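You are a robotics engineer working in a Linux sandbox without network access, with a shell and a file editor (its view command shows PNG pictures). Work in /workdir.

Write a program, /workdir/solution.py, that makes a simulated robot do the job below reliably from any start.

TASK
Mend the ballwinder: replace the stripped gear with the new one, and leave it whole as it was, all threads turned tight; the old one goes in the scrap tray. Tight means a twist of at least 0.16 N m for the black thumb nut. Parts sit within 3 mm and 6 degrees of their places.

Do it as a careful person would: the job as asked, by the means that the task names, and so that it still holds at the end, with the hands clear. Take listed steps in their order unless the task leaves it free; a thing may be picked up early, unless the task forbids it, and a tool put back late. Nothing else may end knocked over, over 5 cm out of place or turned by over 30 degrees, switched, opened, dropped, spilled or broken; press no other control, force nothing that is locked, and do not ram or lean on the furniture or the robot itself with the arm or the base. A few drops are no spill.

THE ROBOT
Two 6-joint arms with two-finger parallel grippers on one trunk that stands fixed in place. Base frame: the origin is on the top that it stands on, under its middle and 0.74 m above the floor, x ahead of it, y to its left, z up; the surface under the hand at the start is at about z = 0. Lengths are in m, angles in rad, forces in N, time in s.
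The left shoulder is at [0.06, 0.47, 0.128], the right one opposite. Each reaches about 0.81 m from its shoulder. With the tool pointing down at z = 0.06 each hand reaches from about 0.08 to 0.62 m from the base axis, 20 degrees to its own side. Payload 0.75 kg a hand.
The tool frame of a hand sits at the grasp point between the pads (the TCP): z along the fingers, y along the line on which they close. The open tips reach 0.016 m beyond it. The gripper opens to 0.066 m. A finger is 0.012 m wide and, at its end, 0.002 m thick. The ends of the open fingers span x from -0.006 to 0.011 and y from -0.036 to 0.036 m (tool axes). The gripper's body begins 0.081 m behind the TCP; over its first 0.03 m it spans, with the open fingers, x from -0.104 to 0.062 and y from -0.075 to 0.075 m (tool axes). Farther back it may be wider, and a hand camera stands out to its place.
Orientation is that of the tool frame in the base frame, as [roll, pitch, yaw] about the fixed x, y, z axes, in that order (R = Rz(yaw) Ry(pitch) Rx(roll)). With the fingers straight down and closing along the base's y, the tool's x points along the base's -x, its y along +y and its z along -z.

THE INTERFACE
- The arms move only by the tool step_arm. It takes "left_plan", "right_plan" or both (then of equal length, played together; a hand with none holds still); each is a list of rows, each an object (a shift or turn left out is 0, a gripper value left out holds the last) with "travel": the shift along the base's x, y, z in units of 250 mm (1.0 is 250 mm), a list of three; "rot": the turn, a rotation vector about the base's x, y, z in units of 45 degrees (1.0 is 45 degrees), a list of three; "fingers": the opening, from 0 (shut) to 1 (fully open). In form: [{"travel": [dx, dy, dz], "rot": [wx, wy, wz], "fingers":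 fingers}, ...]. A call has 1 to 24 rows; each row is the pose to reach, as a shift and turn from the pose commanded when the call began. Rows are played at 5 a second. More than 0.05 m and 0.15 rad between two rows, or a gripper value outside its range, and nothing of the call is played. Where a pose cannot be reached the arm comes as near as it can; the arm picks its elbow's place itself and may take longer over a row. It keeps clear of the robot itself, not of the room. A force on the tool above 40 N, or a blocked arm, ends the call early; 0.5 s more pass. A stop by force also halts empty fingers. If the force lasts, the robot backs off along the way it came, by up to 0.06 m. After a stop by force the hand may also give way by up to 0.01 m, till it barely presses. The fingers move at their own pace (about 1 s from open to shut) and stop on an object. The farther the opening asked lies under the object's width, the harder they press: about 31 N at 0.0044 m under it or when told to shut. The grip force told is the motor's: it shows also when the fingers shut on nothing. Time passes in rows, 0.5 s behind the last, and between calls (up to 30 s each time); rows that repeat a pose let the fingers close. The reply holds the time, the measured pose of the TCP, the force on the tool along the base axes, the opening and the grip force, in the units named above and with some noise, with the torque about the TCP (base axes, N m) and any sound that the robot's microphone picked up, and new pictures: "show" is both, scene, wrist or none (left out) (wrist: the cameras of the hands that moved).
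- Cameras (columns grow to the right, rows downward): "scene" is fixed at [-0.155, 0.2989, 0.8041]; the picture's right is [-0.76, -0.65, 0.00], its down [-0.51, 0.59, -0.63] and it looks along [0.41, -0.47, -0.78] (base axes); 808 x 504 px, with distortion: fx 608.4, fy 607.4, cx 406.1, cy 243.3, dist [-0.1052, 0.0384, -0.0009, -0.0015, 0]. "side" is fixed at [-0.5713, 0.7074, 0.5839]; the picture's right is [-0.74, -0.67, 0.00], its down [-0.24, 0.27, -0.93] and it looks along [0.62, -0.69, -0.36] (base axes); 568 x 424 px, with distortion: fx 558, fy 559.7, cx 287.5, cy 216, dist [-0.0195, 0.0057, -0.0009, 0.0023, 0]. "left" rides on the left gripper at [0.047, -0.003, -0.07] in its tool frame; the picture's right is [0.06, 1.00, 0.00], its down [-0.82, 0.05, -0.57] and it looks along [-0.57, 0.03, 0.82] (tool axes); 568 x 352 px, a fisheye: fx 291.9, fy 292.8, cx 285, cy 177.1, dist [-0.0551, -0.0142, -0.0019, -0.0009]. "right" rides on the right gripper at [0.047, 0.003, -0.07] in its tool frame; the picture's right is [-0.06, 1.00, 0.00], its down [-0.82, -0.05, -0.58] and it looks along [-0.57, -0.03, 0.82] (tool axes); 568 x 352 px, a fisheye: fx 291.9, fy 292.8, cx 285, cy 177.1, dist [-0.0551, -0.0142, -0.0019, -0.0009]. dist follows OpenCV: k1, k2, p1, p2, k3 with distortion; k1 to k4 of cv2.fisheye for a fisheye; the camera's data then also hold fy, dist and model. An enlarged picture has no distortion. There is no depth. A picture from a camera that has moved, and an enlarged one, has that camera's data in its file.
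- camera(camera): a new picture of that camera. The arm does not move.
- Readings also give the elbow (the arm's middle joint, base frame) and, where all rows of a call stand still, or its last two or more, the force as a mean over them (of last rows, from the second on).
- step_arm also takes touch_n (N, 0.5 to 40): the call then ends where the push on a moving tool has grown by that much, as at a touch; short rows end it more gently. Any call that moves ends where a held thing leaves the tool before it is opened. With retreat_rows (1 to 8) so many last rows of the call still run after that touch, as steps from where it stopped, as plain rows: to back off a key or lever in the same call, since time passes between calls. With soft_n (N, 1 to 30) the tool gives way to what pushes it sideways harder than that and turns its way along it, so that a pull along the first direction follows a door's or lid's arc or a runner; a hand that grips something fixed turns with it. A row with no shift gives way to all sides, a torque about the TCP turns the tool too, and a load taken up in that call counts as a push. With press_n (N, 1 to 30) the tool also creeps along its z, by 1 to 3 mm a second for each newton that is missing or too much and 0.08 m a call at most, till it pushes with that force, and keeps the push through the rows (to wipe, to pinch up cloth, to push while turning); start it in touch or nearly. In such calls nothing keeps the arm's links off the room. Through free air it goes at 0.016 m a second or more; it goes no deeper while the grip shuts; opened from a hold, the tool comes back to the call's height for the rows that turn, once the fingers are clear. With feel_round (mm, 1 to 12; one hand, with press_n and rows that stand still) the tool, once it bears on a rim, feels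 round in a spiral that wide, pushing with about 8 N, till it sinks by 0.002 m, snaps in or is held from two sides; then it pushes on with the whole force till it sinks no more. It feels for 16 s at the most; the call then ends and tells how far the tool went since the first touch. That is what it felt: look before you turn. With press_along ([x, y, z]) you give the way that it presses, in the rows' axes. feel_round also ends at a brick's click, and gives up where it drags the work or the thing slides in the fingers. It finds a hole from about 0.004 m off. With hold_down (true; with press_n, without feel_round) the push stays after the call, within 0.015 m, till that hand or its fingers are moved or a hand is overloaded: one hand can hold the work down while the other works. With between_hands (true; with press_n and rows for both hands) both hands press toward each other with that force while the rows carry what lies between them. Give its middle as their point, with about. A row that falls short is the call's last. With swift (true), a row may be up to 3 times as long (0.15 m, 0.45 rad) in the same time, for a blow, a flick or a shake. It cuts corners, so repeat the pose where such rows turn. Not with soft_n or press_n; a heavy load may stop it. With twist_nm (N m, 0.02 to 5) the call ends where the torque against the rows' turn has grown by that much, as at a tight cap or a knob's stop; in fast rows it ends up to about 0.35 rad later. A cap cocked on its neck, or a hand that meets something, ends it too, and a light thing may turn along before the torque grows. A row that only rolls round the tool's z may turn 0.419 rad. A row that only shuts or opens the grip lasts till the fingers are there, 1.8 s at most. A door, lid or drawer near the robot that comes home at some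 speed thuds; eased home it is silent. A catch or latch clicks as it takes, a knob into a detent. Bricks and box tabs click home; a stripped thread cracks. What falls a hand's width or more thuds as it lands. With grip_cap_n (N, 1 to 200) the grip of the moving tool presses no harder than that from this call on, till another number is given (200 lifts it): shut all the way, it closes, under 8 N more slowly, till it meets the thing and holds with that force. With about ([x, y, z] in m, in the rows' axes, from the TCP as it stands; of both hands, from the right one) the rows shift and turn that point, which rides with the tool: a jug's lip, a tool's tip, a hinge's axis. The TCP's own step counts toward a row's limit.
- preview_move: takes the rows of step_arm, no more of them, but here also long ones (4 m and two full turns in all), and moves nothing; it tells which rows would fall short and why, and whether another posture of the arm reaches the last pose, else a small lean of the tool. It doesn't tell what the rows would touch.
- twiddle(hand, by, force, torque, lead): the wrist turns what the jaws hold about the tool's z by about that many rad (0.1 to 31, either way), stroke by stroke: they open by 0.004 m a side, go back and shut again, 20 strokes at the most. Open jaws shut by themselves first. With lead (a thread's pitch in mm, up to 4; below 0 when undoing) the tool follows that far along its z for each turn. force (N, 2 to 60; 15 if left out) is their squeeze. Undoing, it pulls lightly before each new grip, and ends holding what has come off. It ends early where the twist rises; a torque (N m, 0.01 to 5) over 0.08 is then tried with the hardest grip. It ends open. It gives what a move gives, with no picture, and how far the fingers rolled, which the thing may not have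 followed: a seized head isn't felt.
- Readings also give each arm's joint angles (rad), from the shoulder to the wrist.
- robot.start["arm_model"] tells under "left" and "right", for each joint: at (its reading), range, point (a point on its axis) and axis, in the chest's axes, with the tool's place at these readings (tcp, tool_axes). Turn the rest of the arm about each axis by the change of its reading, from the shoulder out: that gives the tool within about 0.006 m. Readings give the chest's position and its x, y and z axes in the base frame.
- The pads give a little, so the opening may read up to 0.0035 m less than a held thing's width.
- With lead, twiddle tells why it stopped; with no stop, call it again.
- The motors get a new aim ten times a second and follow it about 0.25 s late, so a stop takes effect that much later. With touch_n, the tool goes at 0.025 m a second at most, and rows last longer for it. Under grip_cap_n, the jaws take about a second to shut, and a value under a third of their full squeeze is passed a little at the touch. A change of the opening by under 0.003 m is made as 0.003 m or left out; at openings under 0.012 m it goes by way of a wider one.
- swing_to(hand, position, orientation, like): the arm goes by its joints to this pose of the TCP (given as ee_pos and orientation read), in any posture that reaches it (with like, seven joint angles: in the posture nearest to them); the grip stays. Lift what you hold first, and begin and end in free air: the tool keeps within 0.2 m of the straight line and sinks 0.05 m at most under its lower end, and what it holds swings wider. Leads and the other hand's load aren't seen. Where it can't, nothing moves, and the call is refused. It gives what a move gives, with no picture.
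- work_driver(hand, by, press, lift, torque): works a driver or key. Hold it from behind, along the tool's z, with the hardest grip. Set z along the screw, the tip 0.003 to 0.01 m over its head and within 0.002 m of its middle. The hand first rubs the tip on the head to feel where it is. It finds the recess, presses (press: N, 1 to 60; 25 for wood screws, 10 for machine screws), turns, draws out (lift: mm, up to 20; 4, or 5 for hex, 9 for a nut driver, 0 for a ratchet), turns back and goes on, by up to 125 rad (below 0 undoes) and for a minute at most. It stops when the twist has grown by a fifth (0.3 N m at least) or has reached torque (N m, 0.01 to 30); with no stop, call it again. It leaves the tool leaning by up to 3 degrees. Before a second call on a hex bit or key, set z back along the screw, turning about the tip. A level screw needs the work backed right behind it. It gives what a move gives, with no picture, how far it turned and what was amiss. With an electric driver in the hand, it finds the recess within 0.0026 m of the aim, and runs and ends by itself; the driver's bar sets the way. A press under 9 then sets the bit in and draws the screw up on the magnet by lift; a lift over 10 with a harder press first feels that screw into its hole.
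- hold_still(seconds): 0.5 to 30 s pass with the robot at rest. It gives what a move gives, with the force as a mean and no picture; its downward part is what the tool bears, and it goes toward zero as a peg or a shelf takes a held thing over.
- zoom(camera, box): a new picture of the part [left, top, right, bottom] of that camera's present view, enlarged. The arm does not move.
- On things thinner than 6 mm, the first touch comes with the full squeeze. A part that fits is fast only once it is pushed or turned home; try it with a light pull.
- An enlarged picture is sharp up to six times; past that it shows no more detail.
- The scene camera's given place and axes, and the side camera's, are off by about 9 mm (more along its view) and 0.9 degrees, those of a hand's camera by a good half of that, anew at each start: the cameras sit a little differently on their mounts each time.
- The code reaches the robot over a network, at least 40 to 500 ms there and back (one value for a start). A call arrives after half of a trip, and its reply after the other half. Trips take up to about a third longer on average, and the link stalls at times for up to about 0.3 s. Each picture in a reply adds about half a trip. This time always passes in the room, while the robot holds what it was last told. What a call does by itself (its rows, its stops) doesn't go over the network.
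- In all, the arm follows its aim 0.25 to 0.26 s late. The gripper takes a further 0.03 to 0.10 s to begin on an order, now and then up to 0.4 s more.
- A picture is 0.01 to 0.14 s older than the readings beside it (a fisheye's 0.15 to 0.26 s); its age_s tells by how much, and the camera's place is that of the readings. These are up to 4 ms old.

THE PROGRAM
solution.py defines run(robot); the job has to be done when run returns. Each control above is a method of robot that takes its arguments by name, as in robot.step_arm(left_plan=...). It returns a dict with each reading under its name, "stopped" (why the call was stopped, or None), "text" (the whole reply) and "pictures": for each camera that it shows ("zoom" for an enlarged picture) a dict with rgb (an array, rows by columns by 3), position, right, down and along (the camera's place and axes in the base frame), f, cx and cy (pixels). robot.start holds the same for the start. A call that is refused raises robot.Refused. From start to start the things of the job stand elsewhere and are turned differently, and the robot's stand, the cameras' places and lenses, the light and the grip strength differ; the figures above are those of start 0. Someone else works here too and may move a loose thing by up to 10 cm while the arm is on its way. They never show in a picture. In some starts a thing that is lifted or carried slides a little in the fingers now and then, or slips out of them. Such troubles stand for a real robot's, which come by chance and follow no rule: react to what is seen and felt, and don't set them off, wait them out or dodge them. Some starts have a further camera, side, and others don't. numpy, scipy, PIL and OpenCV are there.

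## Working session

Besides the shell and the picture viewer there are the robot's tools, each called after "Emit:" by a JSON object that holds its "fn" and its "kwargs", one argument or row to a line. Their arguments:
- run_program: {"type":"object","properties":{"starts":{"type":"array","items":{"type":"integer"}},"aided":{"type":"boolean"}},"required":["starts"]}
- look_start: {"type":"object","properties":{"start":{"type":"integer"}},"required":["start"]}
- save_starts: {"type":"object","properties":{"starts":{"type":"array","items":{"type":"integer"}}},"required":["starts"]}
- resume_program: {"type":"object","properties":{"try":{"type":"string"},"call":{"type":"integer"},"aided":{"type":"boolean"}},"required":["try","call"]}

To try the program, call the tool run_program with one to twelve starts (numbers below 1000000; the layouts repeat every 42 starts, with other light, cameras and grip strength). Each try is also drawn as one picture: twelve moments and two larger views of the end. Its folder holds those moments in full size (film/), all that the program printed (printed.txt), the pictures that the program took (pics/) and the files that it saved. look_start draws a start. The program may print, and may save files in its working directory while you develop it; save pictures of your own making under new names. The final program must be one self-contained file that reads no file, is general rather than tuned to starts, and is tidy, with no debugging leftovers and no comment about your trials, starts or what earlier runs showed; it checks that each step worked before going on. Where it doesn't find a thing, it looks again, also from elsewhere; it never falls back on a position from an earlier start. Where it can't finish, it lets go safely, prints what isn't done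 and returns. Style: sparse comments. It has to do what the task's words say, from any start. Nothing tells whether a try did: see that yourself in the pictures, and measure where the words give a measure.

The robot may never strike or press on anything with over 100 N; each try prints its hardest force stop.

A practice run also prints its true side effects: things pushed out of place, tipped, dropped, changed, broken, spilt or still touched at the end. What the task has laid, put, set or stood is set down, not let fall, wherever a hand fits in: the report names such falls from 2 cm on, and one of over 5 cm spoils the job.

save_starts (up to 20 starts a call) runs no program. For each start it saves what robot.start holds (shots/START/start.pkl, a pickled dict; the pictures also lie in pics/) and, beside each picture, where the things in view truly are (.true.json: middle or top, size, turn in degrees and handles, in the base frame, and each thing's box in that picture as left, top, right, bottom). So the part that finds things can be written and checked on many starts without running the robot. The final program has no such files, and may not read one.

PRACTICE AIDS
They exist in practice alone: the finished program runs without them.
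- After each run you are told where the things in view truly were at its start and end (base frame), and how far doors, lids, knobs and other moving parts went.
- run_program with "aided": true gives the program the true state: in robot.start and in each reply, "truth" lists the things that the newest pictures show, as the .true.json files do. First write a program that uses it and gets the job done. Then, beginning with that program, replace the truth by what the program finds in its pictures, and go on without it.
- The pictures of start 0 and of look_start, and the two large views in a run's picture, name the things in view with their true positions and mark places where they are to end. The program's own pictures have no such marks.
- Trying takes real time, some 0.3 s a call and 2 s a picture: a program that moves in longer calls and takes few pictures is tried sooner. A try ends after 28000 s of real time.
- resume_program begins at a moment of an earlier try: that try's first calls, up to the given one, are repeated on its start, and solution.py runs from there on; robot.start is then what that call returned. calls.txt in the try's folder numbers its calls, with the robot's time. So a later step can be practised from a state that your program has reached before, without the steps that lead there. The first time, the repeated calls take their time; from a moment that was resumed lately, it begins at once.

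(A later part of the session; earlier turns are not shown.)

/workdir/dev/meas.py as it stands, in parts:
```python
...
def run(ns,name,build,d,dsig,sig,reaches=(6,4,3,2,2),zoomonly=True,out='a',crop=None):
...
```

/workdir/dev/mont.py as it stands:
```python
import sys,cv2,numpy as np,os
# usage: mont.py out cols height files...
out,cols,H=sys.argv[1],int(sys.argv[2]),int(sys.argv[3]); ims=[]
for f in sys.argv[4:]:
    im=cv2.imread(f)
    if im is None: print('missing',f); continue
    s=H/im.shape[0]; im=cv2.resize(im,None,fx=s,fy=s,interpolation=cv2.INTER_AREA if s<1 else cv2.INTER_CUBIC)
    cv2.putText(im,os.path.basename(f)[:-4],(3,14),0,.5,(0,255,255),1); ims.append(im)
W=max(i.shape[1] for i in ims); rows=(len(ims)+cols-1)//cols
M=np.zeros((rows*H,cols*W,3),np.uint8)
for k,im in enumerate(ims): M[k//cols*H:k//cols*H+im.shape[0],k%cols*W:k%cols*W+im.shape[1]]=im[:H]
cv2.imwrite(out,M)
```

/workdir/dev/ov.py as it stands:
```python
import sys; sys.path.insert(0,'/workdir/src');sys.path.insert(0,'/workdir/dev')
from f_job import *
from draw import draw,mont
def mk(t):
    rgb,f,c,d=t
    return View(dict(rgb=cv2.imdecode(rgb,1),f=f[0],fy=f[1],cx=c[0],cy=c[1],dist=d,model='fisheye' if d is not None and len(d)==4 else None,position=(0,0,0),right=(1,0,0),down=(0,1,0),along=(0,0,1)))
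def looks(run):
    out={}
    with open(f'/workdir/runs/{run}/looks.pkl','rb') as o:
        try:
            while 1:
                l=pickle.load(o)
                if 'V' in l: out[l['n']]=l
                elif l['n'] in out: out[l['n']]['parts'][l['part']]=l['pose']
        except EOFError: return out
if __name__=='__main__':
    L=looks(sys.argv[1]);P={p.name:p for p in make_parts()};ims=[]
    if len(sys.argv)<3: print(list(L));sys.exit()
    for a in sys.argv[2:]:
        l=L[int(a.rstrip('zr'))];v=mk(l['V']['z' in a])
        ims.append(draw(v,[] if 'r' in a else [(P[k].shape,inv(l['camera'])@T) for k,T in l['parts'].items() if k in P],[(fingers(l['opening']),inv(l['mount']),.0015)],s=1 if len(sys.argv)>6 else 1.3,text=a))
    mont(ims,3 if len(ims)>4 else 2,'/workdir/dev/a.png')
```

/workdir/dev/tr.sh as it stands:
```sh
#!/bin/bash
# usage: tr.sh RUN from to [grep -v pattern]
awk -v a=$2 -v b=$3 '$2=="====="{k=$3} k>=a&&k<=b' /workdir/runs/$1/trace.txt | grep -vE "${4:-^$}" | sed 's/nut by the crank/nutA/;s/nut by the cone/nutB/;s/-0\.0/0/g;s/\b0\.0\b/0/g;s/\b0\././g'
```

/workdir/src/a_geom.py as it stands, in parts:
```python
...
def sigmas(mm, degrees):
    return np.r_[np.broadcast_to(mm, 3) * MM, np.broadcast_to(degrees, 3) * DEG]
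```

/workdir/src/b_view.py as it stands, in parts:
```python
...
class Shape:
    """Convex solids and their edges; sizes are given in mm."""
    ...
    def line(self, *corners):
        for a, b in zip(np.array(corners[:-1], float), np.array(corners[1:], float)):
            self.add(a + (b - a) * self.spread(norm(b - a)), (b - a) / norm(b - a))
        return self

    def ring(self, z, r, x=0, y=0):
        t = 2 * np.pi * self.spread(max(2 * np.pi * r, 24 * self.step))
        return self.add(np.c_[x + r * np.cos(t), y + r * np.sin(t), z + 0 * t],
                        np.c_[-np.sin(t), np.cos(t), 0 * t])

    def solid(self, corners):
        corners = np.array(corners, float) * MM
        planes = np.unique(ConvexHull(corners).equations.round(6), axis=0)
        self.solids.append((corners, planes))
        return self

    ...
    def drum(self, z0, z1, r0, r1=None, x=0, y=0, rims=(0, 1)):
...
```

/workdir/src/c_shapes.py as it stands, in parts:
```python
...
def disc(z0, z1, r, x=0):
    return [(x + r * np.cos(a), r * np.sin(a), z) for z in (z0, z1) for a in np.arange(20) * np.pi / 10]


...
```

```bash
cd /workdir && dev/tr.sh 025_start0 9 9 ' look |sink' | cut -c1-130 | tail -22;  dev/tr.sh 025_start0 10 10 ' look |locate' | cut -c1-130; dev/tr.sh 025_start0 11 11 ' look ' | cut -c1-130 | head -20
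```

```text
730 hand wound h=3.7 l tip [-100.3 1.0 50.7] ax [-.3 .3] roll 2.2 F [1.1 -4.1 .6] Tz .02 op 33.7
735 locate nutA [-.2 0 -.6 0 -.1 0] .67 .97 True true-est [-0 -.3 -.4] tilt 0
738 hand wound h=3.1 l tip [-99.4 .3 51.6] ax [-.3 .2] roll 2.2 F [0 -3.1 -.1] Tz 03 op 34.1
743 locate nutA [-.1 0 -.8 0 -.1 0] .64 .96 True true-est [-0 -.4 -.6] tilt 0
745 hand wound h=2.3 l tip [-99.4 .2 49.8] ax [-.3 .4] roll 2.2 F [.7 -2.3 .9] Tz 03 op 33.7
750 locate nutA [-.2 0 -.6 0 -.1 0] .70 .96 True true-est [-0 -.3 .1] tilt 0
752 hand wound h=1.6 l tip [-99.6 .4 49.1] ax [-.3 .1] roll 2.2 F [.6 -3.1 .6] Tz 02 op 34.3
757 locate nutA [-.1 0 -.7 0 -.1 0] .71 .95 True true-est [-0 -.3 -.2] tilt 0
759 hand wound h=.9 l tip [-100.7 .1 47.5] ax [-.3 .7] roll 2.2 F [-.8 -3.0 .1] Tz 01 op 34.1
760 hand shut l tip [-100.7 .2 47.4] ax [-.4 .6] roll 2.2 F [-.3 -.3 -.8] Tz .02 op 23.8
761 hand twist l tip [-99.8 .2 47.2] ax [-.5 .2] roll 0 F [-.7 -2.6 -.3] Tz .08 op 23.8
762 !! step_arm stopped in row 18 (left hand): the torque grew by the amount asked
762 hand twist l tip [-100.1 .4 46.8] ax [-.3 .5] roll -1.7 F [1.3 1.2 4.3] Tz -.13 op 22.2
763 hand twist l tip [-100.1 .4 46.8] ax [-.3 .5] roll -1.7 F [-.3 1.3 -.2] Tz .34 op 22.2
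768 locate nutA [-.1 0 -.2 0 0 0] .64 .94 True true-est [-.1 -.4 -1] tilt 0
772 hand wound h=.7 l tip [-99.9 .6 48.2] ax [.1 0] roll 1.2 F [.6 -3.4 .3] Tz 02 op 34.1
773 hand shut l tip [-99.9 .9 48.0] ax [.2 -.2] roll 1.2 F [.1 -2.4 3.9] Tz 04 op 23.8
774 !! step_arm stopped in row 3 (left hand): the torque grew by the amount asked
774 hand twist l tip [-100.0 .8 47.9] ax [.1 -.1] roll 1.1 F [-.7 .9 .6] Tz -.30 op 24.0
775 hand twist l tip [-99.9 .9 48.0] ax [.2 -.1] roll 1.1 F [1.3 -2.0 .3] Tz .21 op 23.8
776 hand twist l tip [-99.9 .6 48.0] ax [0 -.1] roll 1.1 F [-1.1 .6 -.5] Tz .34 op 24.0
781 locate nutA [-.1 -.1 -.4 0 -.1 0] .80 .94 True true-est [-.2 -.4 -.6] tilt 0
782 ===== 10 tighten the nutB t=819 real=219
782 route left [140.0 291.4 250.0] roll -.2 lack 0 z [84.6 250.0]
784 route right [181.7 -124.8 65.5] roll -1.5 lack 0 z [251.5 65.5]
803 hand round r tip [165.1 48.5 4.7] ax [.2 .1] roll -1.5 F [-.4 1.1 .4] Tz 05 op 42.9
804 hand shut r tip [165.2 48.7 4.4] ax [.1 .3] roll -1.5 F [1.6 1.3 .6] Tz .03 op 23.3
808 route right [128.7 -54.7 98.8] roll .1 lack 0 z [76.9 98.8]
818   sink [.4 .4 22.3 .2 -.2 .1] [-.2 1.6 1.5]
819   sink [.7 .5 21.2 .4 -.2 0] [.3 .7 2.1]
820   sink [1.2 -.4 17.6 .2 0 -.3] [-.4 -.3 2.0]
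821   sink [1.4 -.1 14.1 .3 0 -.3] [-.4 .2 2.7]
822   sink [1.0 -.9 12.6 0 .2 -.5] [-.7 -2.9 3.3]
823   sink [1.2 .4 12.4 .3 .1 -.2] [.4 -1.0 5.6]
824   sink [1.3 .7 12.4 .4 .1 -.1] [-.3 -.9 12.2]
827 LANDED [1.3 .8 12.6 .4 .1 -.1]
842   sink [.2 -.1 18.3 -.1 0 -.1] [.7 4.2 .2]
843   sink [.4 -.2 15.4 .2 0 -.2] [.8 .3 3.4]
844   sink [.2 .2 13.4 .2 0 -.3] [.7 .3 2.2]
845   sink [.4 .5 12.6 .2 0 -.3] [-.9 -.9 12.6]
848 LANDED [.6 .6 12.5 0 0 -.3]
861   sink [.9 -.4 19.9 .1 -.1 0] [1.4 2.1 -1.2]
862   sink [.4 -.3 18.3 .2 -.1 -.1] [.7 1.7 2.1]
863   sink [-.3 -.3 15.8 .3 -.2 0] [1.0 .5 2.3]
864   sink [-.2 -.2 14.6 .3 -.2 0] [.7 .7 2.8]
865   sink [-.3 -.2 13.1 .2 -.2 0] [-.7 .6 1.6]
866   sink [-.3 -.1 12.6 .2 -.2 0] [-.5 -1.8 7.3]
867   sink [-.2 .2 12.5 .3 .1 -.1] [-.4 -1.1 8.3]
870 LANDED [.5 .3 12.6 .4 .1 -.2]
884   sink [-.4 .3 20.9 .2 0 .3] [.4 2.2 1.3]
885   sink [.2 -.3 18.7 .2 .1 .1] [-.8 .5 2.6]
886   sink [.1 -1.1 16.2 .3 -.1 0] [.3 .5 3.0]
887   sink [.2 -1.0 15.6 .3 -.1 .1] [.5 -1.4 1.8]
888   sink [.2 -1.0 15.6 .3 -.1 .1] [-.5 -2.0 1.6]
889   sink [.2 -1.0 15.2 .2 -.1 -.1] [.1 -3.1 -.3]
890   sink [.2 -1.0 15.2 .2 -.1 -.1] [-1.1 -3.2 -.3]
891   sink [0 -1.3 13.8 -.6 .1 -.1] [-1.5 -5.7 0]
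892   sink [.3 .4 13.6 -.2 0 -.1] [-1.0 -1.0 1.3]
893   sink [.3 1.4 12.8 .1 0 .1] [0 .9 3.1]
894   sink [.3 1.5 12.8 .2 0 .1] [-.4 .8 7.2]
895   sink [.7 2.4 12.3 .5 0 0] [1.5 3.4 10.4]
898 LANDED [.1 2.7 11.9 -5.8 .3 .1]
914   sink [-1.6 .8 19.5 .1 0 .1] [.2 2.6 -2.0]
915   sink [1.1 1.3 17.4 .3 -.1 .2] [.7 1.1 1.9]
916   sink [1.2 1.4 15.4 .5 -.1 0] [-.3 1.0 1.5]
917   sink [.8 -.2 14.3 .3 -.1 0] [.7 2.1 .8]
918   sink [.7 -.7 13.8 .2 0 -.2] [.8 .6 .4]
919   sink [.7 -.7 13.8 .2 0 -.2] [.8 1.0 1.0]
920   sink [.6 -.7 13.8 .2 0 -.3] [-.5 -1.2 .6]
921   sink [.1 -.5 13.4 .1 0 0] [-.7 -2.2 1.3]
922   sink [.3 -.6 12.5 0 0 0] [-.7 -5.7 1.8]
923   sink [.3 -.6 12.4 0 0 -.1] [.2 -5.4 4.9]
924   sink [-1.2 1.0 10.9 .2 0 0] [-.2 .1 2.0]
925   sink [-1.3 1.1 7.9 .2 -.1 0] [.2 -.1 2.4]
926   sink [-1.3 1.1 6.7 .1 0 .2] [-.5 -2.2 6.4]
927   sink [-1.2 1.2 6.6 .4 -.1 .3] [-1.0 -2.3 14.4]
930 LANDED [-1.3 -.2 6.6 .5 -.1 .5]
941 hand wound h=7.4 r tip [100.4 .8 55.5] ax [0 -.3] roll 2.2 F [-.7 -3.8 -.1] Tz 07 op 34.3
949 hand wound h=7.4 r tip [99.2 -.7 56.2] ax [0 .1] roll 2.2 F [.9 1.7 -.8] Tz .01 op 34.3
957 hand wound h=7.4 r tip [100.4 -.5 55.6] ax [0 .3] roll 2.2 F [1.4 3.8 0] Tz .01 op 33.7
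967 hand wound h=7.4 r tip [101.5 -.4 53.7] ax [0 -.2] roll 2.2 F [.7 4.5 -1.5] Tz .02 op 34.3
976 hand wound h=7.4 r tip [99.7 -.7 56.4] ax [0 .3] roll 2.2 F [.6 5.8 -.7] Tz .04 op 33.7
986 hand wound h=7.4 r tip [100.0 -1.5 55.1] ax [-.1 0] roll 2.2 F [-.7 -.4 -2.1] Tz .00 op 34.3
994 hand wound h=7.4 r tip [100.1 -.4 56.2] ax [-.1 0] roll 2.2 F [-.6 -1.3 -.3] Tz .04 op 33.7
999 hand wound h=7.4 r tip [100.5 .5 55.5] ax [0 -.9] roll 2.2 F [1.1 4.1 -.4] Tz .06 op 34.1
1007 hand wound h=7.4 r tip [99.7 -.1 54.9] ax [.1 .3] roll 2.2 F [1.1 5.9 -.5] Tz .01 op 33.7
1008 hand shut r tip [99.8 -.4 54.9] ax [.3 .2] roll 2.2 F [.2 .9 .2] Tz 02 op 23.8
1009 hand twist r tip [101.7 -2.5 54.6] ax [.4 -.7] roll 0 F [-1.1 -2.6 .2] Tz .05 op 23.5
1010 !! step_arm stopped in row 18 (right hand): the torque grew by the amount asked
1010 hand twist r tip [100.8 -.4 54.0] ax [.4 -1.1] roll -1.6 F [-.1 .1 2.1] Tz -.12 op 22.2
1011 hand twist r tip [100.8 -.4 54.0] ax [.7 -1.1] roll -1.6 F [.9 .8 3.4] Tz .33 op 22.2
1018 hand wound h=2.5 r tip [99.2 -.9 50.3] ax [.3 -.4] roll 1.2 F [-.2 -.4 1.2] Tz .02 op 34.3
1019 hand shut r tip [100.3 -1.6 50.0] ax [.2 -.6] roll 1.2 F [.4 -1.1 1.9] Tz 01 op 23.8
1020 !! step_arm stopped in row 3 (right hand): the torque grew by the amount asked
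1020 hand twist r tip [100.1 -1.9 50.0] ax [.2 -.5] roll 1.1 F [-.7 -.3 1.2] Tz -.35 op 24.0
1021 hand twist r tip [100.1 -1.9 50.0] ax [.2 -.5] roll 1.1 F [.5 -3.8 -5.1] Tz .10 op 24.0
1022 hand twist r tip [100.2 -1.8 50.0] ax [.3 -.6] roll 1.1 F [-.2 -1.4 -.9] Tz .27 op 24.0
1023 hand twist r tip [100.3 -1.6 50.0] ax [.3 -.6] roll 1.0 F [.6 -.4 -1.2] Tz .23 op 23.8
1024 hand twist r tip [100.3 -1.6 50.1] ax [.3 -.6] roll .9 F [-1.4 -4.2 -2.8] Tz .12 op 23.5
1025 hand twist r tip [100.3 -1.5 50.2] ax [.4 -.6] roll .9 F [-.6 -3.8 -2.0] Tz .11 op 23.1
1026 hand twist r tip [100.3 -1.6 50.2] ax [.3 -.5] roll .8 F [0 -1.1 -.4] Tz .13 op 22.9
1027 hand twist r tip [100.4 -1.5 50.3] ax [.2 -.6] roll .8 F [.1 -4.8 -2.0] Tz .15 op 22.4
1028 hand twist r tip [100.7 -1.3 50.2] ax [.2 -.7] roll .7 F [-.2 -3.6 -1.3] Tz .24 op 22.2
1029 hand twist r tip [100.8 -1.1 50.5] ax [.3 -.7] roll .7 F [.8 -.8 .7] Tz .43 op 22.2
1035 ===== 11 fit the crank t=1064 real=604
1035 route right [140.0 -291.4 250.0] roll .2 lack 0 z [85.7 250.0]
1037 route left [169.9 186.6 77.9] roll -.4 lack 0 z [255.6 77.9]
1042 locate crank [.5 -.1 .6 0 .1 -1.8] .45 .63 True true-est [1.8 -.5 .4] tilt 4
1047 locate crank [-.3 .5 .3 0 .1 0] .35 .62 False true-est [2.2 -.4 .2] tilt 4
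1051 spot crank [171.8 187.3 0] 1.02 .47 true-est [.6 -1 2] tilt 4
1052 spot crank [169.5 185.7 0] .97 .61 true-est [-1 .1 2] tilt 4
1052 route left [169.5 183.2 77.0] roll -.4 lack 0 z [143.5 77.0]
1057 locate crank [1.2 2.6 .7 0 0 -3.1] .41 .64 True true-est [1.6 -.6 1.3] tilt 4
1061 locate crank [-.3 .4 1.0 0 0 .1] .39 .63 False true-est [2.2 -.3 .3] tilt 4
1065 spot crank [172.1 186.8 0] 1.02 .44 true-est [.7 -1 2] tilt 4
1066 spot crank [169.6 185.7 0] .98 .59 true-est [-.5 .1 2] tilt 4
1066 route left [169.6 183.2 77.0] roll -.4 lack 0 z [142.8 77.0]
1071 locate crank [1.3 2.1 .8 0 0 -3.2] .43 .64 True true-est [1.6 -.5 1.2] tilt 4
1075 locate crank [-.4 .6 1.1 0 -.1 .1] .43 .62 True true-est [2.3 -.1 0] tilt 4
1079 locate crank [-.3 .4 .2 -.1 0 .1] .30 .61 False true-est [2.6 -.3 -.2] tilt 4
1083 spot crank [172.1 186.0 0] .97 .44 true-est [.2 -1 2] tilt 4
1084 spot crank [169.7 185.6 0] .98 .68 true-est [-.3 .2 2] tilt 4
1084 route left [169.7 183.1 77.0] roll -.4 lack 0 z [143.0 77.0]
1089 locate crank [1.3 1.6 .9 0 0 -3.1] .42 .64 True true-est [1.5 -.6 1.1] tilt 4
```

```bash
cd /workdir && dev/tr.sh 025_start0 10 10 'sink|hand|!!' | cut -c1-130 | sed -n '12,24p;38,62p'; python dev/ov.py 025_start0 870z 939z 946z 1015z 1042z 1047z
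```

```text
808 route right [128.7 -54.7 98.8] roll .1 lack 0 z [76.9 98.8]
813 look r [-.5 .9 .3 -.1 -.7 .2] [.3 -.7 -.1] .78
813 locate nutB [.1 0 -.1 0 0 0] .73 .96 True true-est [-.3 2.3 -.5] tilt 2
817 look r [-.1 0 -.1 -.1 -.2 0] [.1 0 0] .78
817 locate nutB [0 0 0 -.1 0 0] .75 .96 True true-est [-.2 1.6 -.4] tilt 1
827 look r [0 0 .3 0 -.2 0] [0 0 0] .79
827 locate nutB [0 0 -.1 0 .1 0] .72 .97 True true-est [-.2 2.1 -.9] tilt 1
827 LANDED [1.3 .8 12.6 .4 .1 -.1]
834 look r [-.1 0 -.1 0 -.1 0] [.1 0 0] .77
834 locate nutB [0 0 -.1 0 0 0] .70 .97 True true-est [0 2.2 -.4] tilt 2
839 look r [-.1 .1 0 0 -.1 0] [.2 -.1 0] .78
839 locate nutB [0 -.1 .1 -.2 0 0] .74 .97 True true-est [-.5 2 -.6] tilt 1
848 look r [.1 0 .1 0 -.1 0] [-.1 0 0] .78
898 look r [0 0 0 0 -.1 0] [0 0 -.1] .78
898 locate nutB [0 -.7 0 -6.4 .3 0] .71 .97 True true-est [-.6 2.3 -.2] tilt 7
898 LANDED [.1 2.7 11.9 -5.8 .3 .1]
905 look r [.1 0 .1 -.1 -.1 0] [-.1 0 0] .80
905 locate nutB [-.1 0 -.1 -.3 .2 0] .72 .97 True true-est [-.3 2.3 -.3] tilt 8
910 look r [-.1 -.2 -.1 0 0 0] [.1 .1 0] .78
910 locate nutB [0 -.1 .2 .1 .1 0] .81 .96 True true-est [-.7 2.5 -.9] tilt 2
930 look r [-.1 0 0 0 0 0] [.1 0 0] .75
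930 locate nutB [-.1 -.2 0 .1 -.1 0] .73 .97 True true-est [-.2 1.8 -.9] tilt 0
930 LANDED [-1.3 -.2 6.6 .5 -.1 .5]
938 look r [.1 -.1 -1.0 -.3 -.3 0] [-.1 0 0] .77
938 locate nutB [-.2 0 1.4 0 -.2 0] .42 .65 True true-est [-0 .8 -1.7] tilt 0
946 look r [-.4 .2 .4 0 -.2 0] [.2 -.3 0] .71
946 locate nutB [-.3 .1 -.5 0 -.2 0] .51 .33 False true-est [-.8 .7 -1.2] tilt 0
954 look r [0 -.1 -.2 0 0 0] [0 .1 0] .65
954 locate nutB [-.3 .3 -1.0 -.1 -.2 0] .45 .40 False true-est [.3 .8 -1.8] tilt 0
962 look r [.1 0 0 0 0 0] [-.1 0 0] .74
962 locate nutB [-.2 .1 -1.7 0 -.1 0] .48 .34 False true-est [.2 .8 -2] tilt 0
972 look r [0 .1 -.2 0 -.1 0] [0 -.2 0] .71
972 locate nutB [-.2 .1 -2.4 0 -.1 0] .47 .35 False true-est [.2 .8 -1.4] tilt 0
981 look r [-.1 0 0 0 0 0] [.2 0 0] .67
981 locate nutB [-.2 .1 -2.8 -.1 -.1 0] .42 .34 False true-est [.2 .7 -1.9] tilt 0
991 look r [.1 -.1 -.1 0 0 0] [-.1 .1 0] .64
991 locate nutB [-.2 .1 -3.6 -.1 -.1 0] .47 .34 False true-est [.2 .7 -2.1] tilt 0
999 look r [0 0 -.2 0 0 0] [.1 0 0] .70Traceback (most recent call last):
  File "/workdir/dev/ov.py", line 20, in <module>
    l=L[int(a.rstrip('zr'))];v=mk(l['V']['z' in a])
      ~^^^^^^^^^^^^^^^^^^^^^
KeyError: 939
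```

View /workdir/dev/a.png

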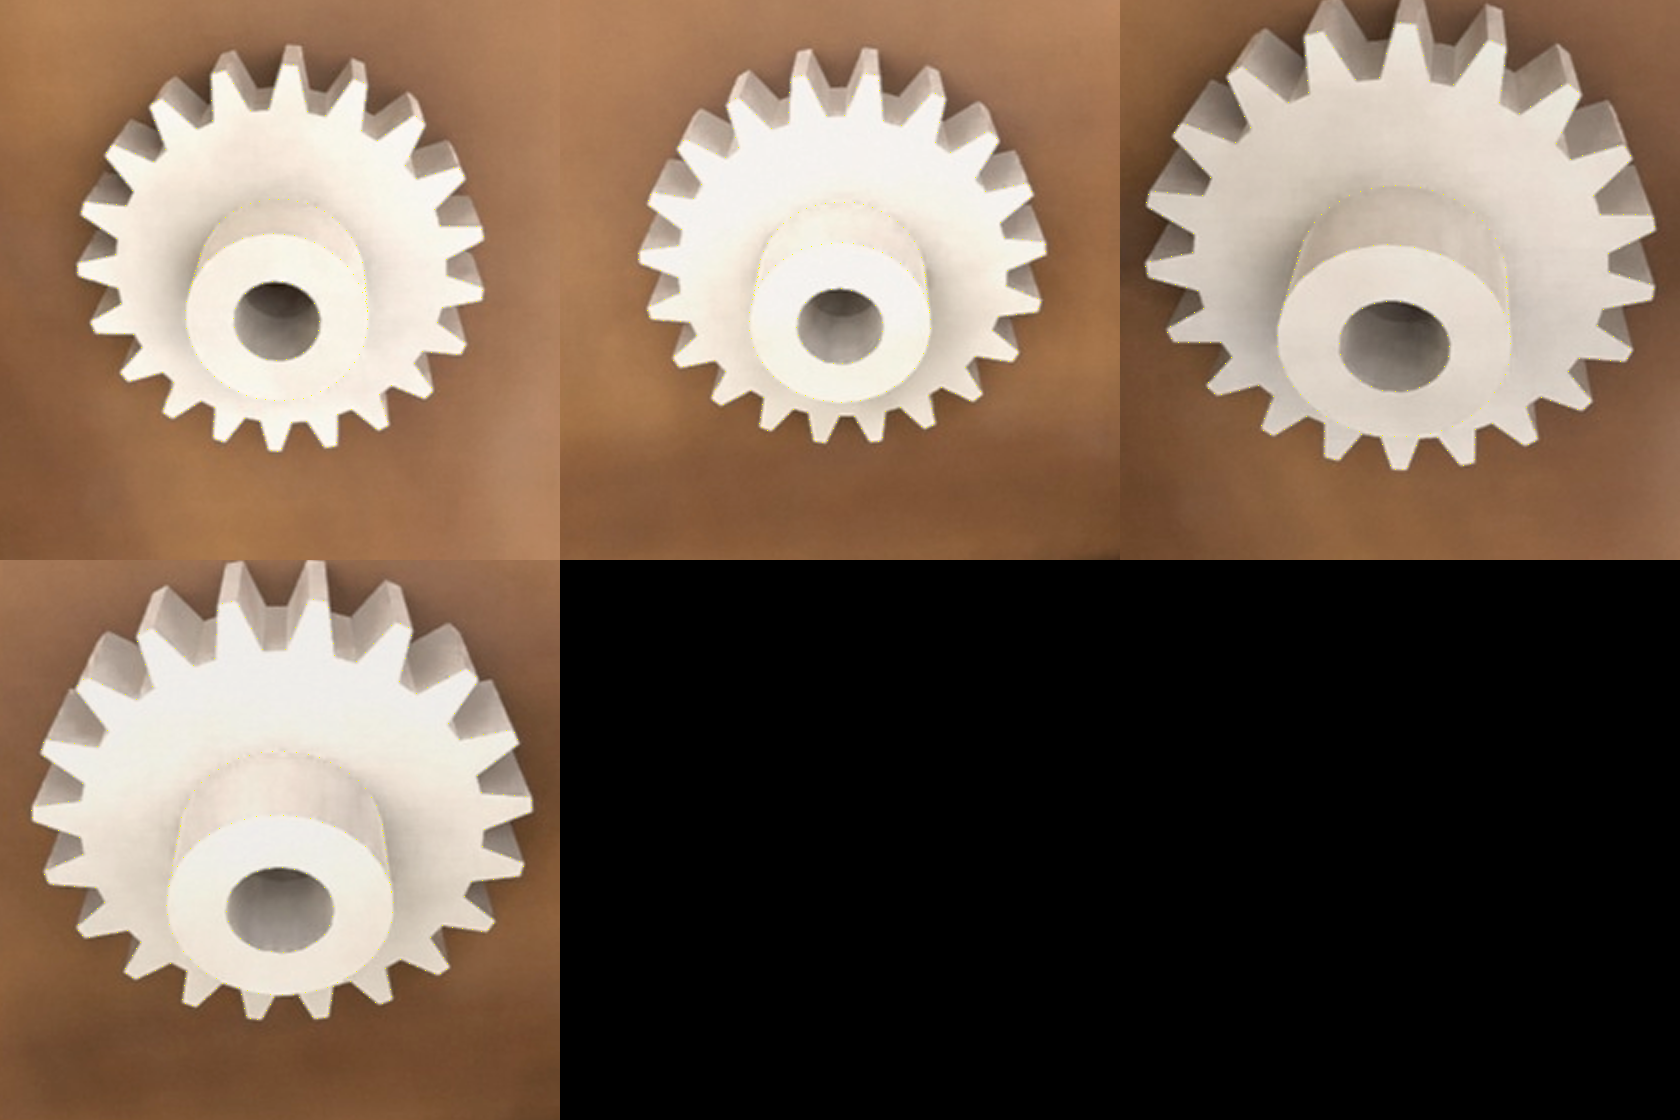

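```bash
cd /workdir && python dev/ov.py 025_start0 870z 870 946z 688z 1042z 1047z
```

```text
(no output)
```

View /workdir/dev/a.png

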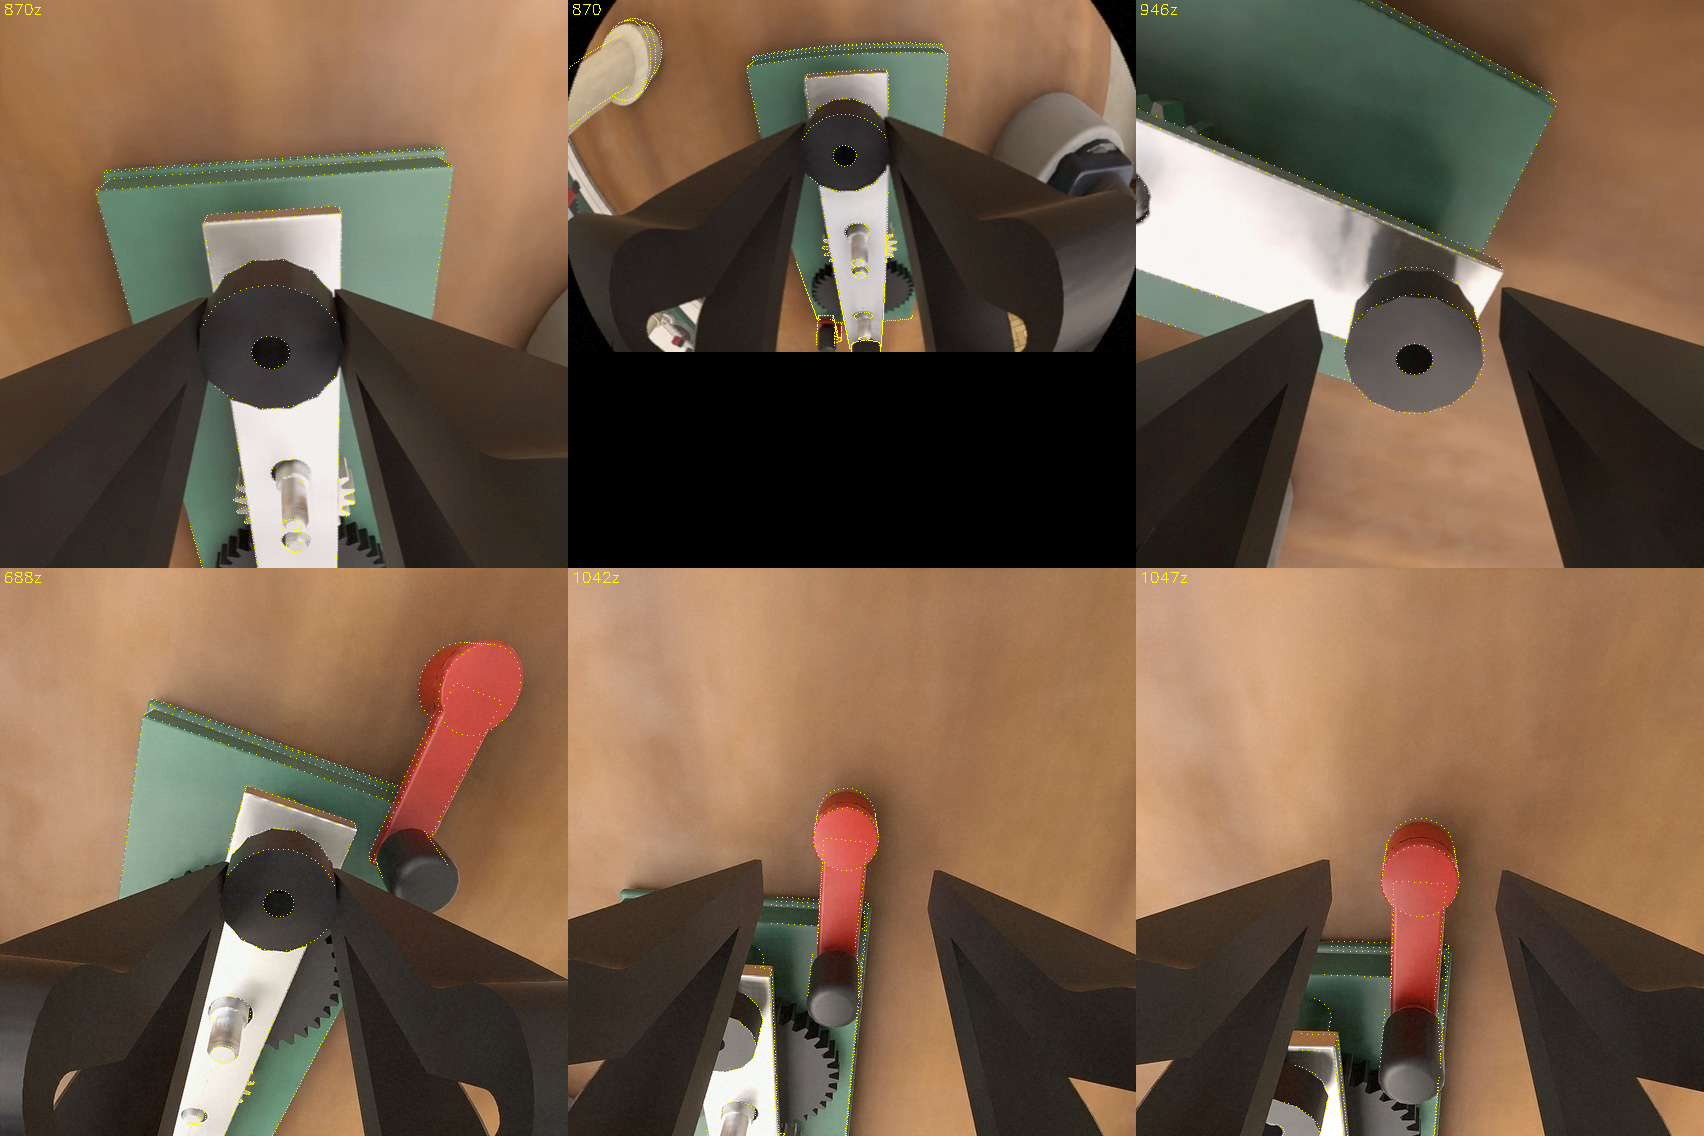

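```bash
cd /workdir/dev && cat > meas3.py <<'E'
import meas
from meas import *
meas.L=L=looks('025_start0')
np.set_printoptions(suppress=True)
def crank(d,k):
    s=Shape(1).drum(d[0],d[1],d[2]).drum(d[1],d[3],d[4],y=d[5],rims=(0,1))
    for x in(-d[6],d[6]): s.line((x,-7,d[1]),(x,d[7],d[1])).line((x,-7,d[8]),(x,d[7],d[8]))
    return s.solid([(x,y,z) for x in(-d[6],d[6]) for y in(0,d[7]) for z in(d[8],d[1]+.14)]).solid(disc(16,d[1]+.4,6.3)+np.array((0,-9.,0)))
ns=[n for n in L if n>1035][:4]
run([688,1042,1047,1079,1057,669,1075],'crank',crank,[0,20.7,9.9,46,8.1,-43,6.7,-49.7,16],[.01,1,1,2,1,1,1,1,1],sigmas([4,4,2],[3,3,5]),out='a',crop=((0,-.02,.02),760))
for N in (12,14,16):
  def nut(d,k):
    s=Shape(1).drum(d[0],d[1],d[2]-.2,rims=()).ring(d[1],d[3])
    for z in d[:2]: s.line(*[(d[2]*np.cos(a),d[2]*np.sin(a),z) for a in np.arange(N+1)*2*np.pi/N])
    return s
  run([870,946,981,813,999,930],'nut by the cone',nut,[3,14.6,12.4,3.2],[1,.01,.3,1],sigmas([2,2,3],[2,2,10]),out='b%d'%N,crop=((0,0,.01),400));print()
E
python meas3.py; python mont.py c.png 1 650 a.png b14.png
```

```text
missing b14.pngTraceback (most recent call last):
  File "/workdir/dev/meas3.py", line 10, in <module>
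    run([688,1042,1047,1079,1057,669,1075],'crank',crank,[0,20.7,9.9,46,8.1,-43,6.7,-49.7,16],[.01,1,1,2,1,1,1,1,1],sigmas([4,4,2],[3,3,5]),out='a',crop=((0,-.02,.02),760))
    ~~~^^^^^^^^^^^^^^^^^^^^^^^^^^^^^^^^^^^^^^^^^^^^^^^^^^^^^^^^^^^^^^^^^^^^^^^^^^^^^^^^^^^^^^^^^^^^^^^^^^^^^^^^^^^^^^^^^^^^^^^^^^^^^^^^^^^^^^^^^^^^^^^^^^^^^^^^^^^^^^^^^^^^^
  File "/workdir/dev/meas.py", line 7, in run
    l=L[n];T0=inv(l['camera'])@l['parts'][name]
      ~^^^
KeyError: 669
[ WARN:0@0.055] global loadsave.cpp:275 findDecoder imread_('b14.png'): can't open/read file: check file path/integrity
```

View /workdir/dev/c.png

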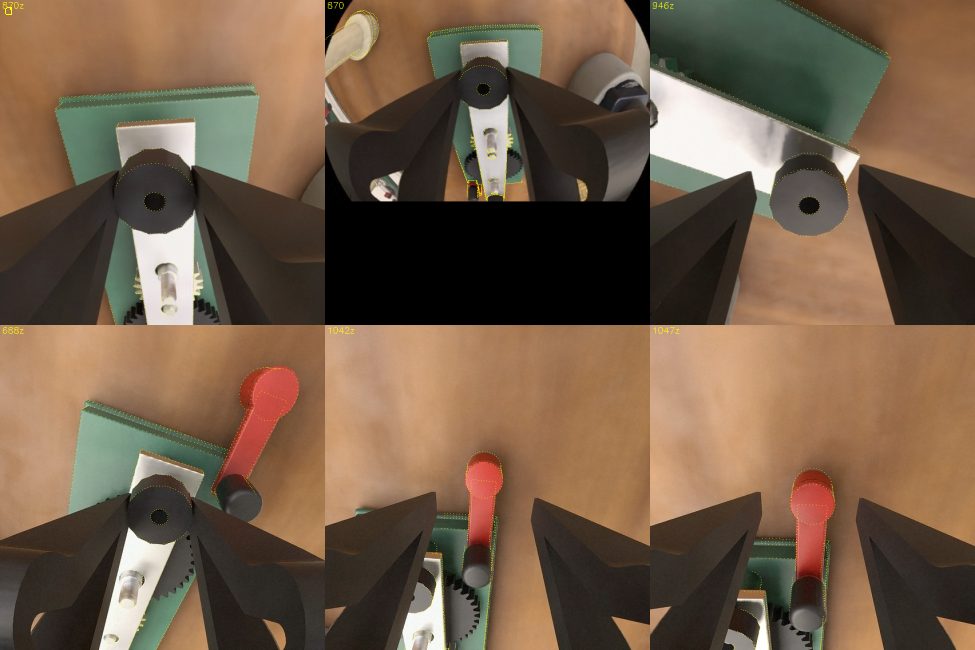

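```bash
cd /workdir/dev && sed -i 's/,669,1075/,1075/' meas3.py && python meas3.py && python mont.py c.png 1 650 a.png b14.png
```

```text
median res 0.4869429040700197
[  0.    20.44   9.89  46.28   8.34 -44.05   7.07 -49.7   16.16] [0.01 0.35 0.07 0.42 0.07 0.34 0.06 1.   0.46]
[0.0 -0.2 0.1 -3.2 0.4 -0.6] [0.2 -1.0 -0.0 -2.3 -0.4 0.5] [0.2 -0.9 0.4 -2.6 -0.6 0.6] [0.1 -1.1 0.0 -2.8 -1.3 1.6] [0.2 -0.8 0.9 -2.4 -0.5 0.5] [0.4 -0.9 0.5 -2.4 -1.6 1.2] median res 0.43287456035614014
[ 3.49 14.6  12.43  3.25] [0.23 0.01 0.14 0.05]
[-0.6 0.1 0.7 -0.1 0.6 -10.8] [0.3 -0.5 -0.9 0.7 -0.5 3.2] [0.2 -0.4 -1.1 0.8 -0.3 -3.1] [-0.6 0.1 0.8 -0.0 0.7 -9.9] [0.1 -0.5 -1.1 0.6 0.3 -1.7] [-0.6 0.0 0.7 -0.2 0.5 4.7] 
median res 0.3429441303014755
[ 3.72 14.6  12.4   3.27] [0.21 0.01 0.14 0.05]
[-0.6 0.1 0.7 0.2 0.8 11.9] [0.2 -0.5 -1.0 0.8 -0.1 -6.4] [0.2 -0.5 -1.3 0.9 -0.1 10.3] [-0.5 0.1 0.6 0.3 0.8 12.4] [0.1 -0.6 -1.3 0.9 0.4 6.3] [-0.8 -0.0 0.8 -0.4 0.9 5.2] 
median res 0.46165343187749386
[ 3.9  14.6  12.41  3.27] [0.22 0.01 0.14 0.05]
[-0.6 0.1 0.5 0.1 1.2 7.4] [0.3 -0.5 -1.2 1.1 -0.3 2.6] [0.1 -0.4 -1.3 1.3 0.1 1.8] [-0.5 0.1 0.4 0.1 1.2 7.9] [0.1 -0.5 -1.3 1.2 0.6 0.1] [-0.8 0.0 0.7 -0.3 1.2 3.5] 
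```

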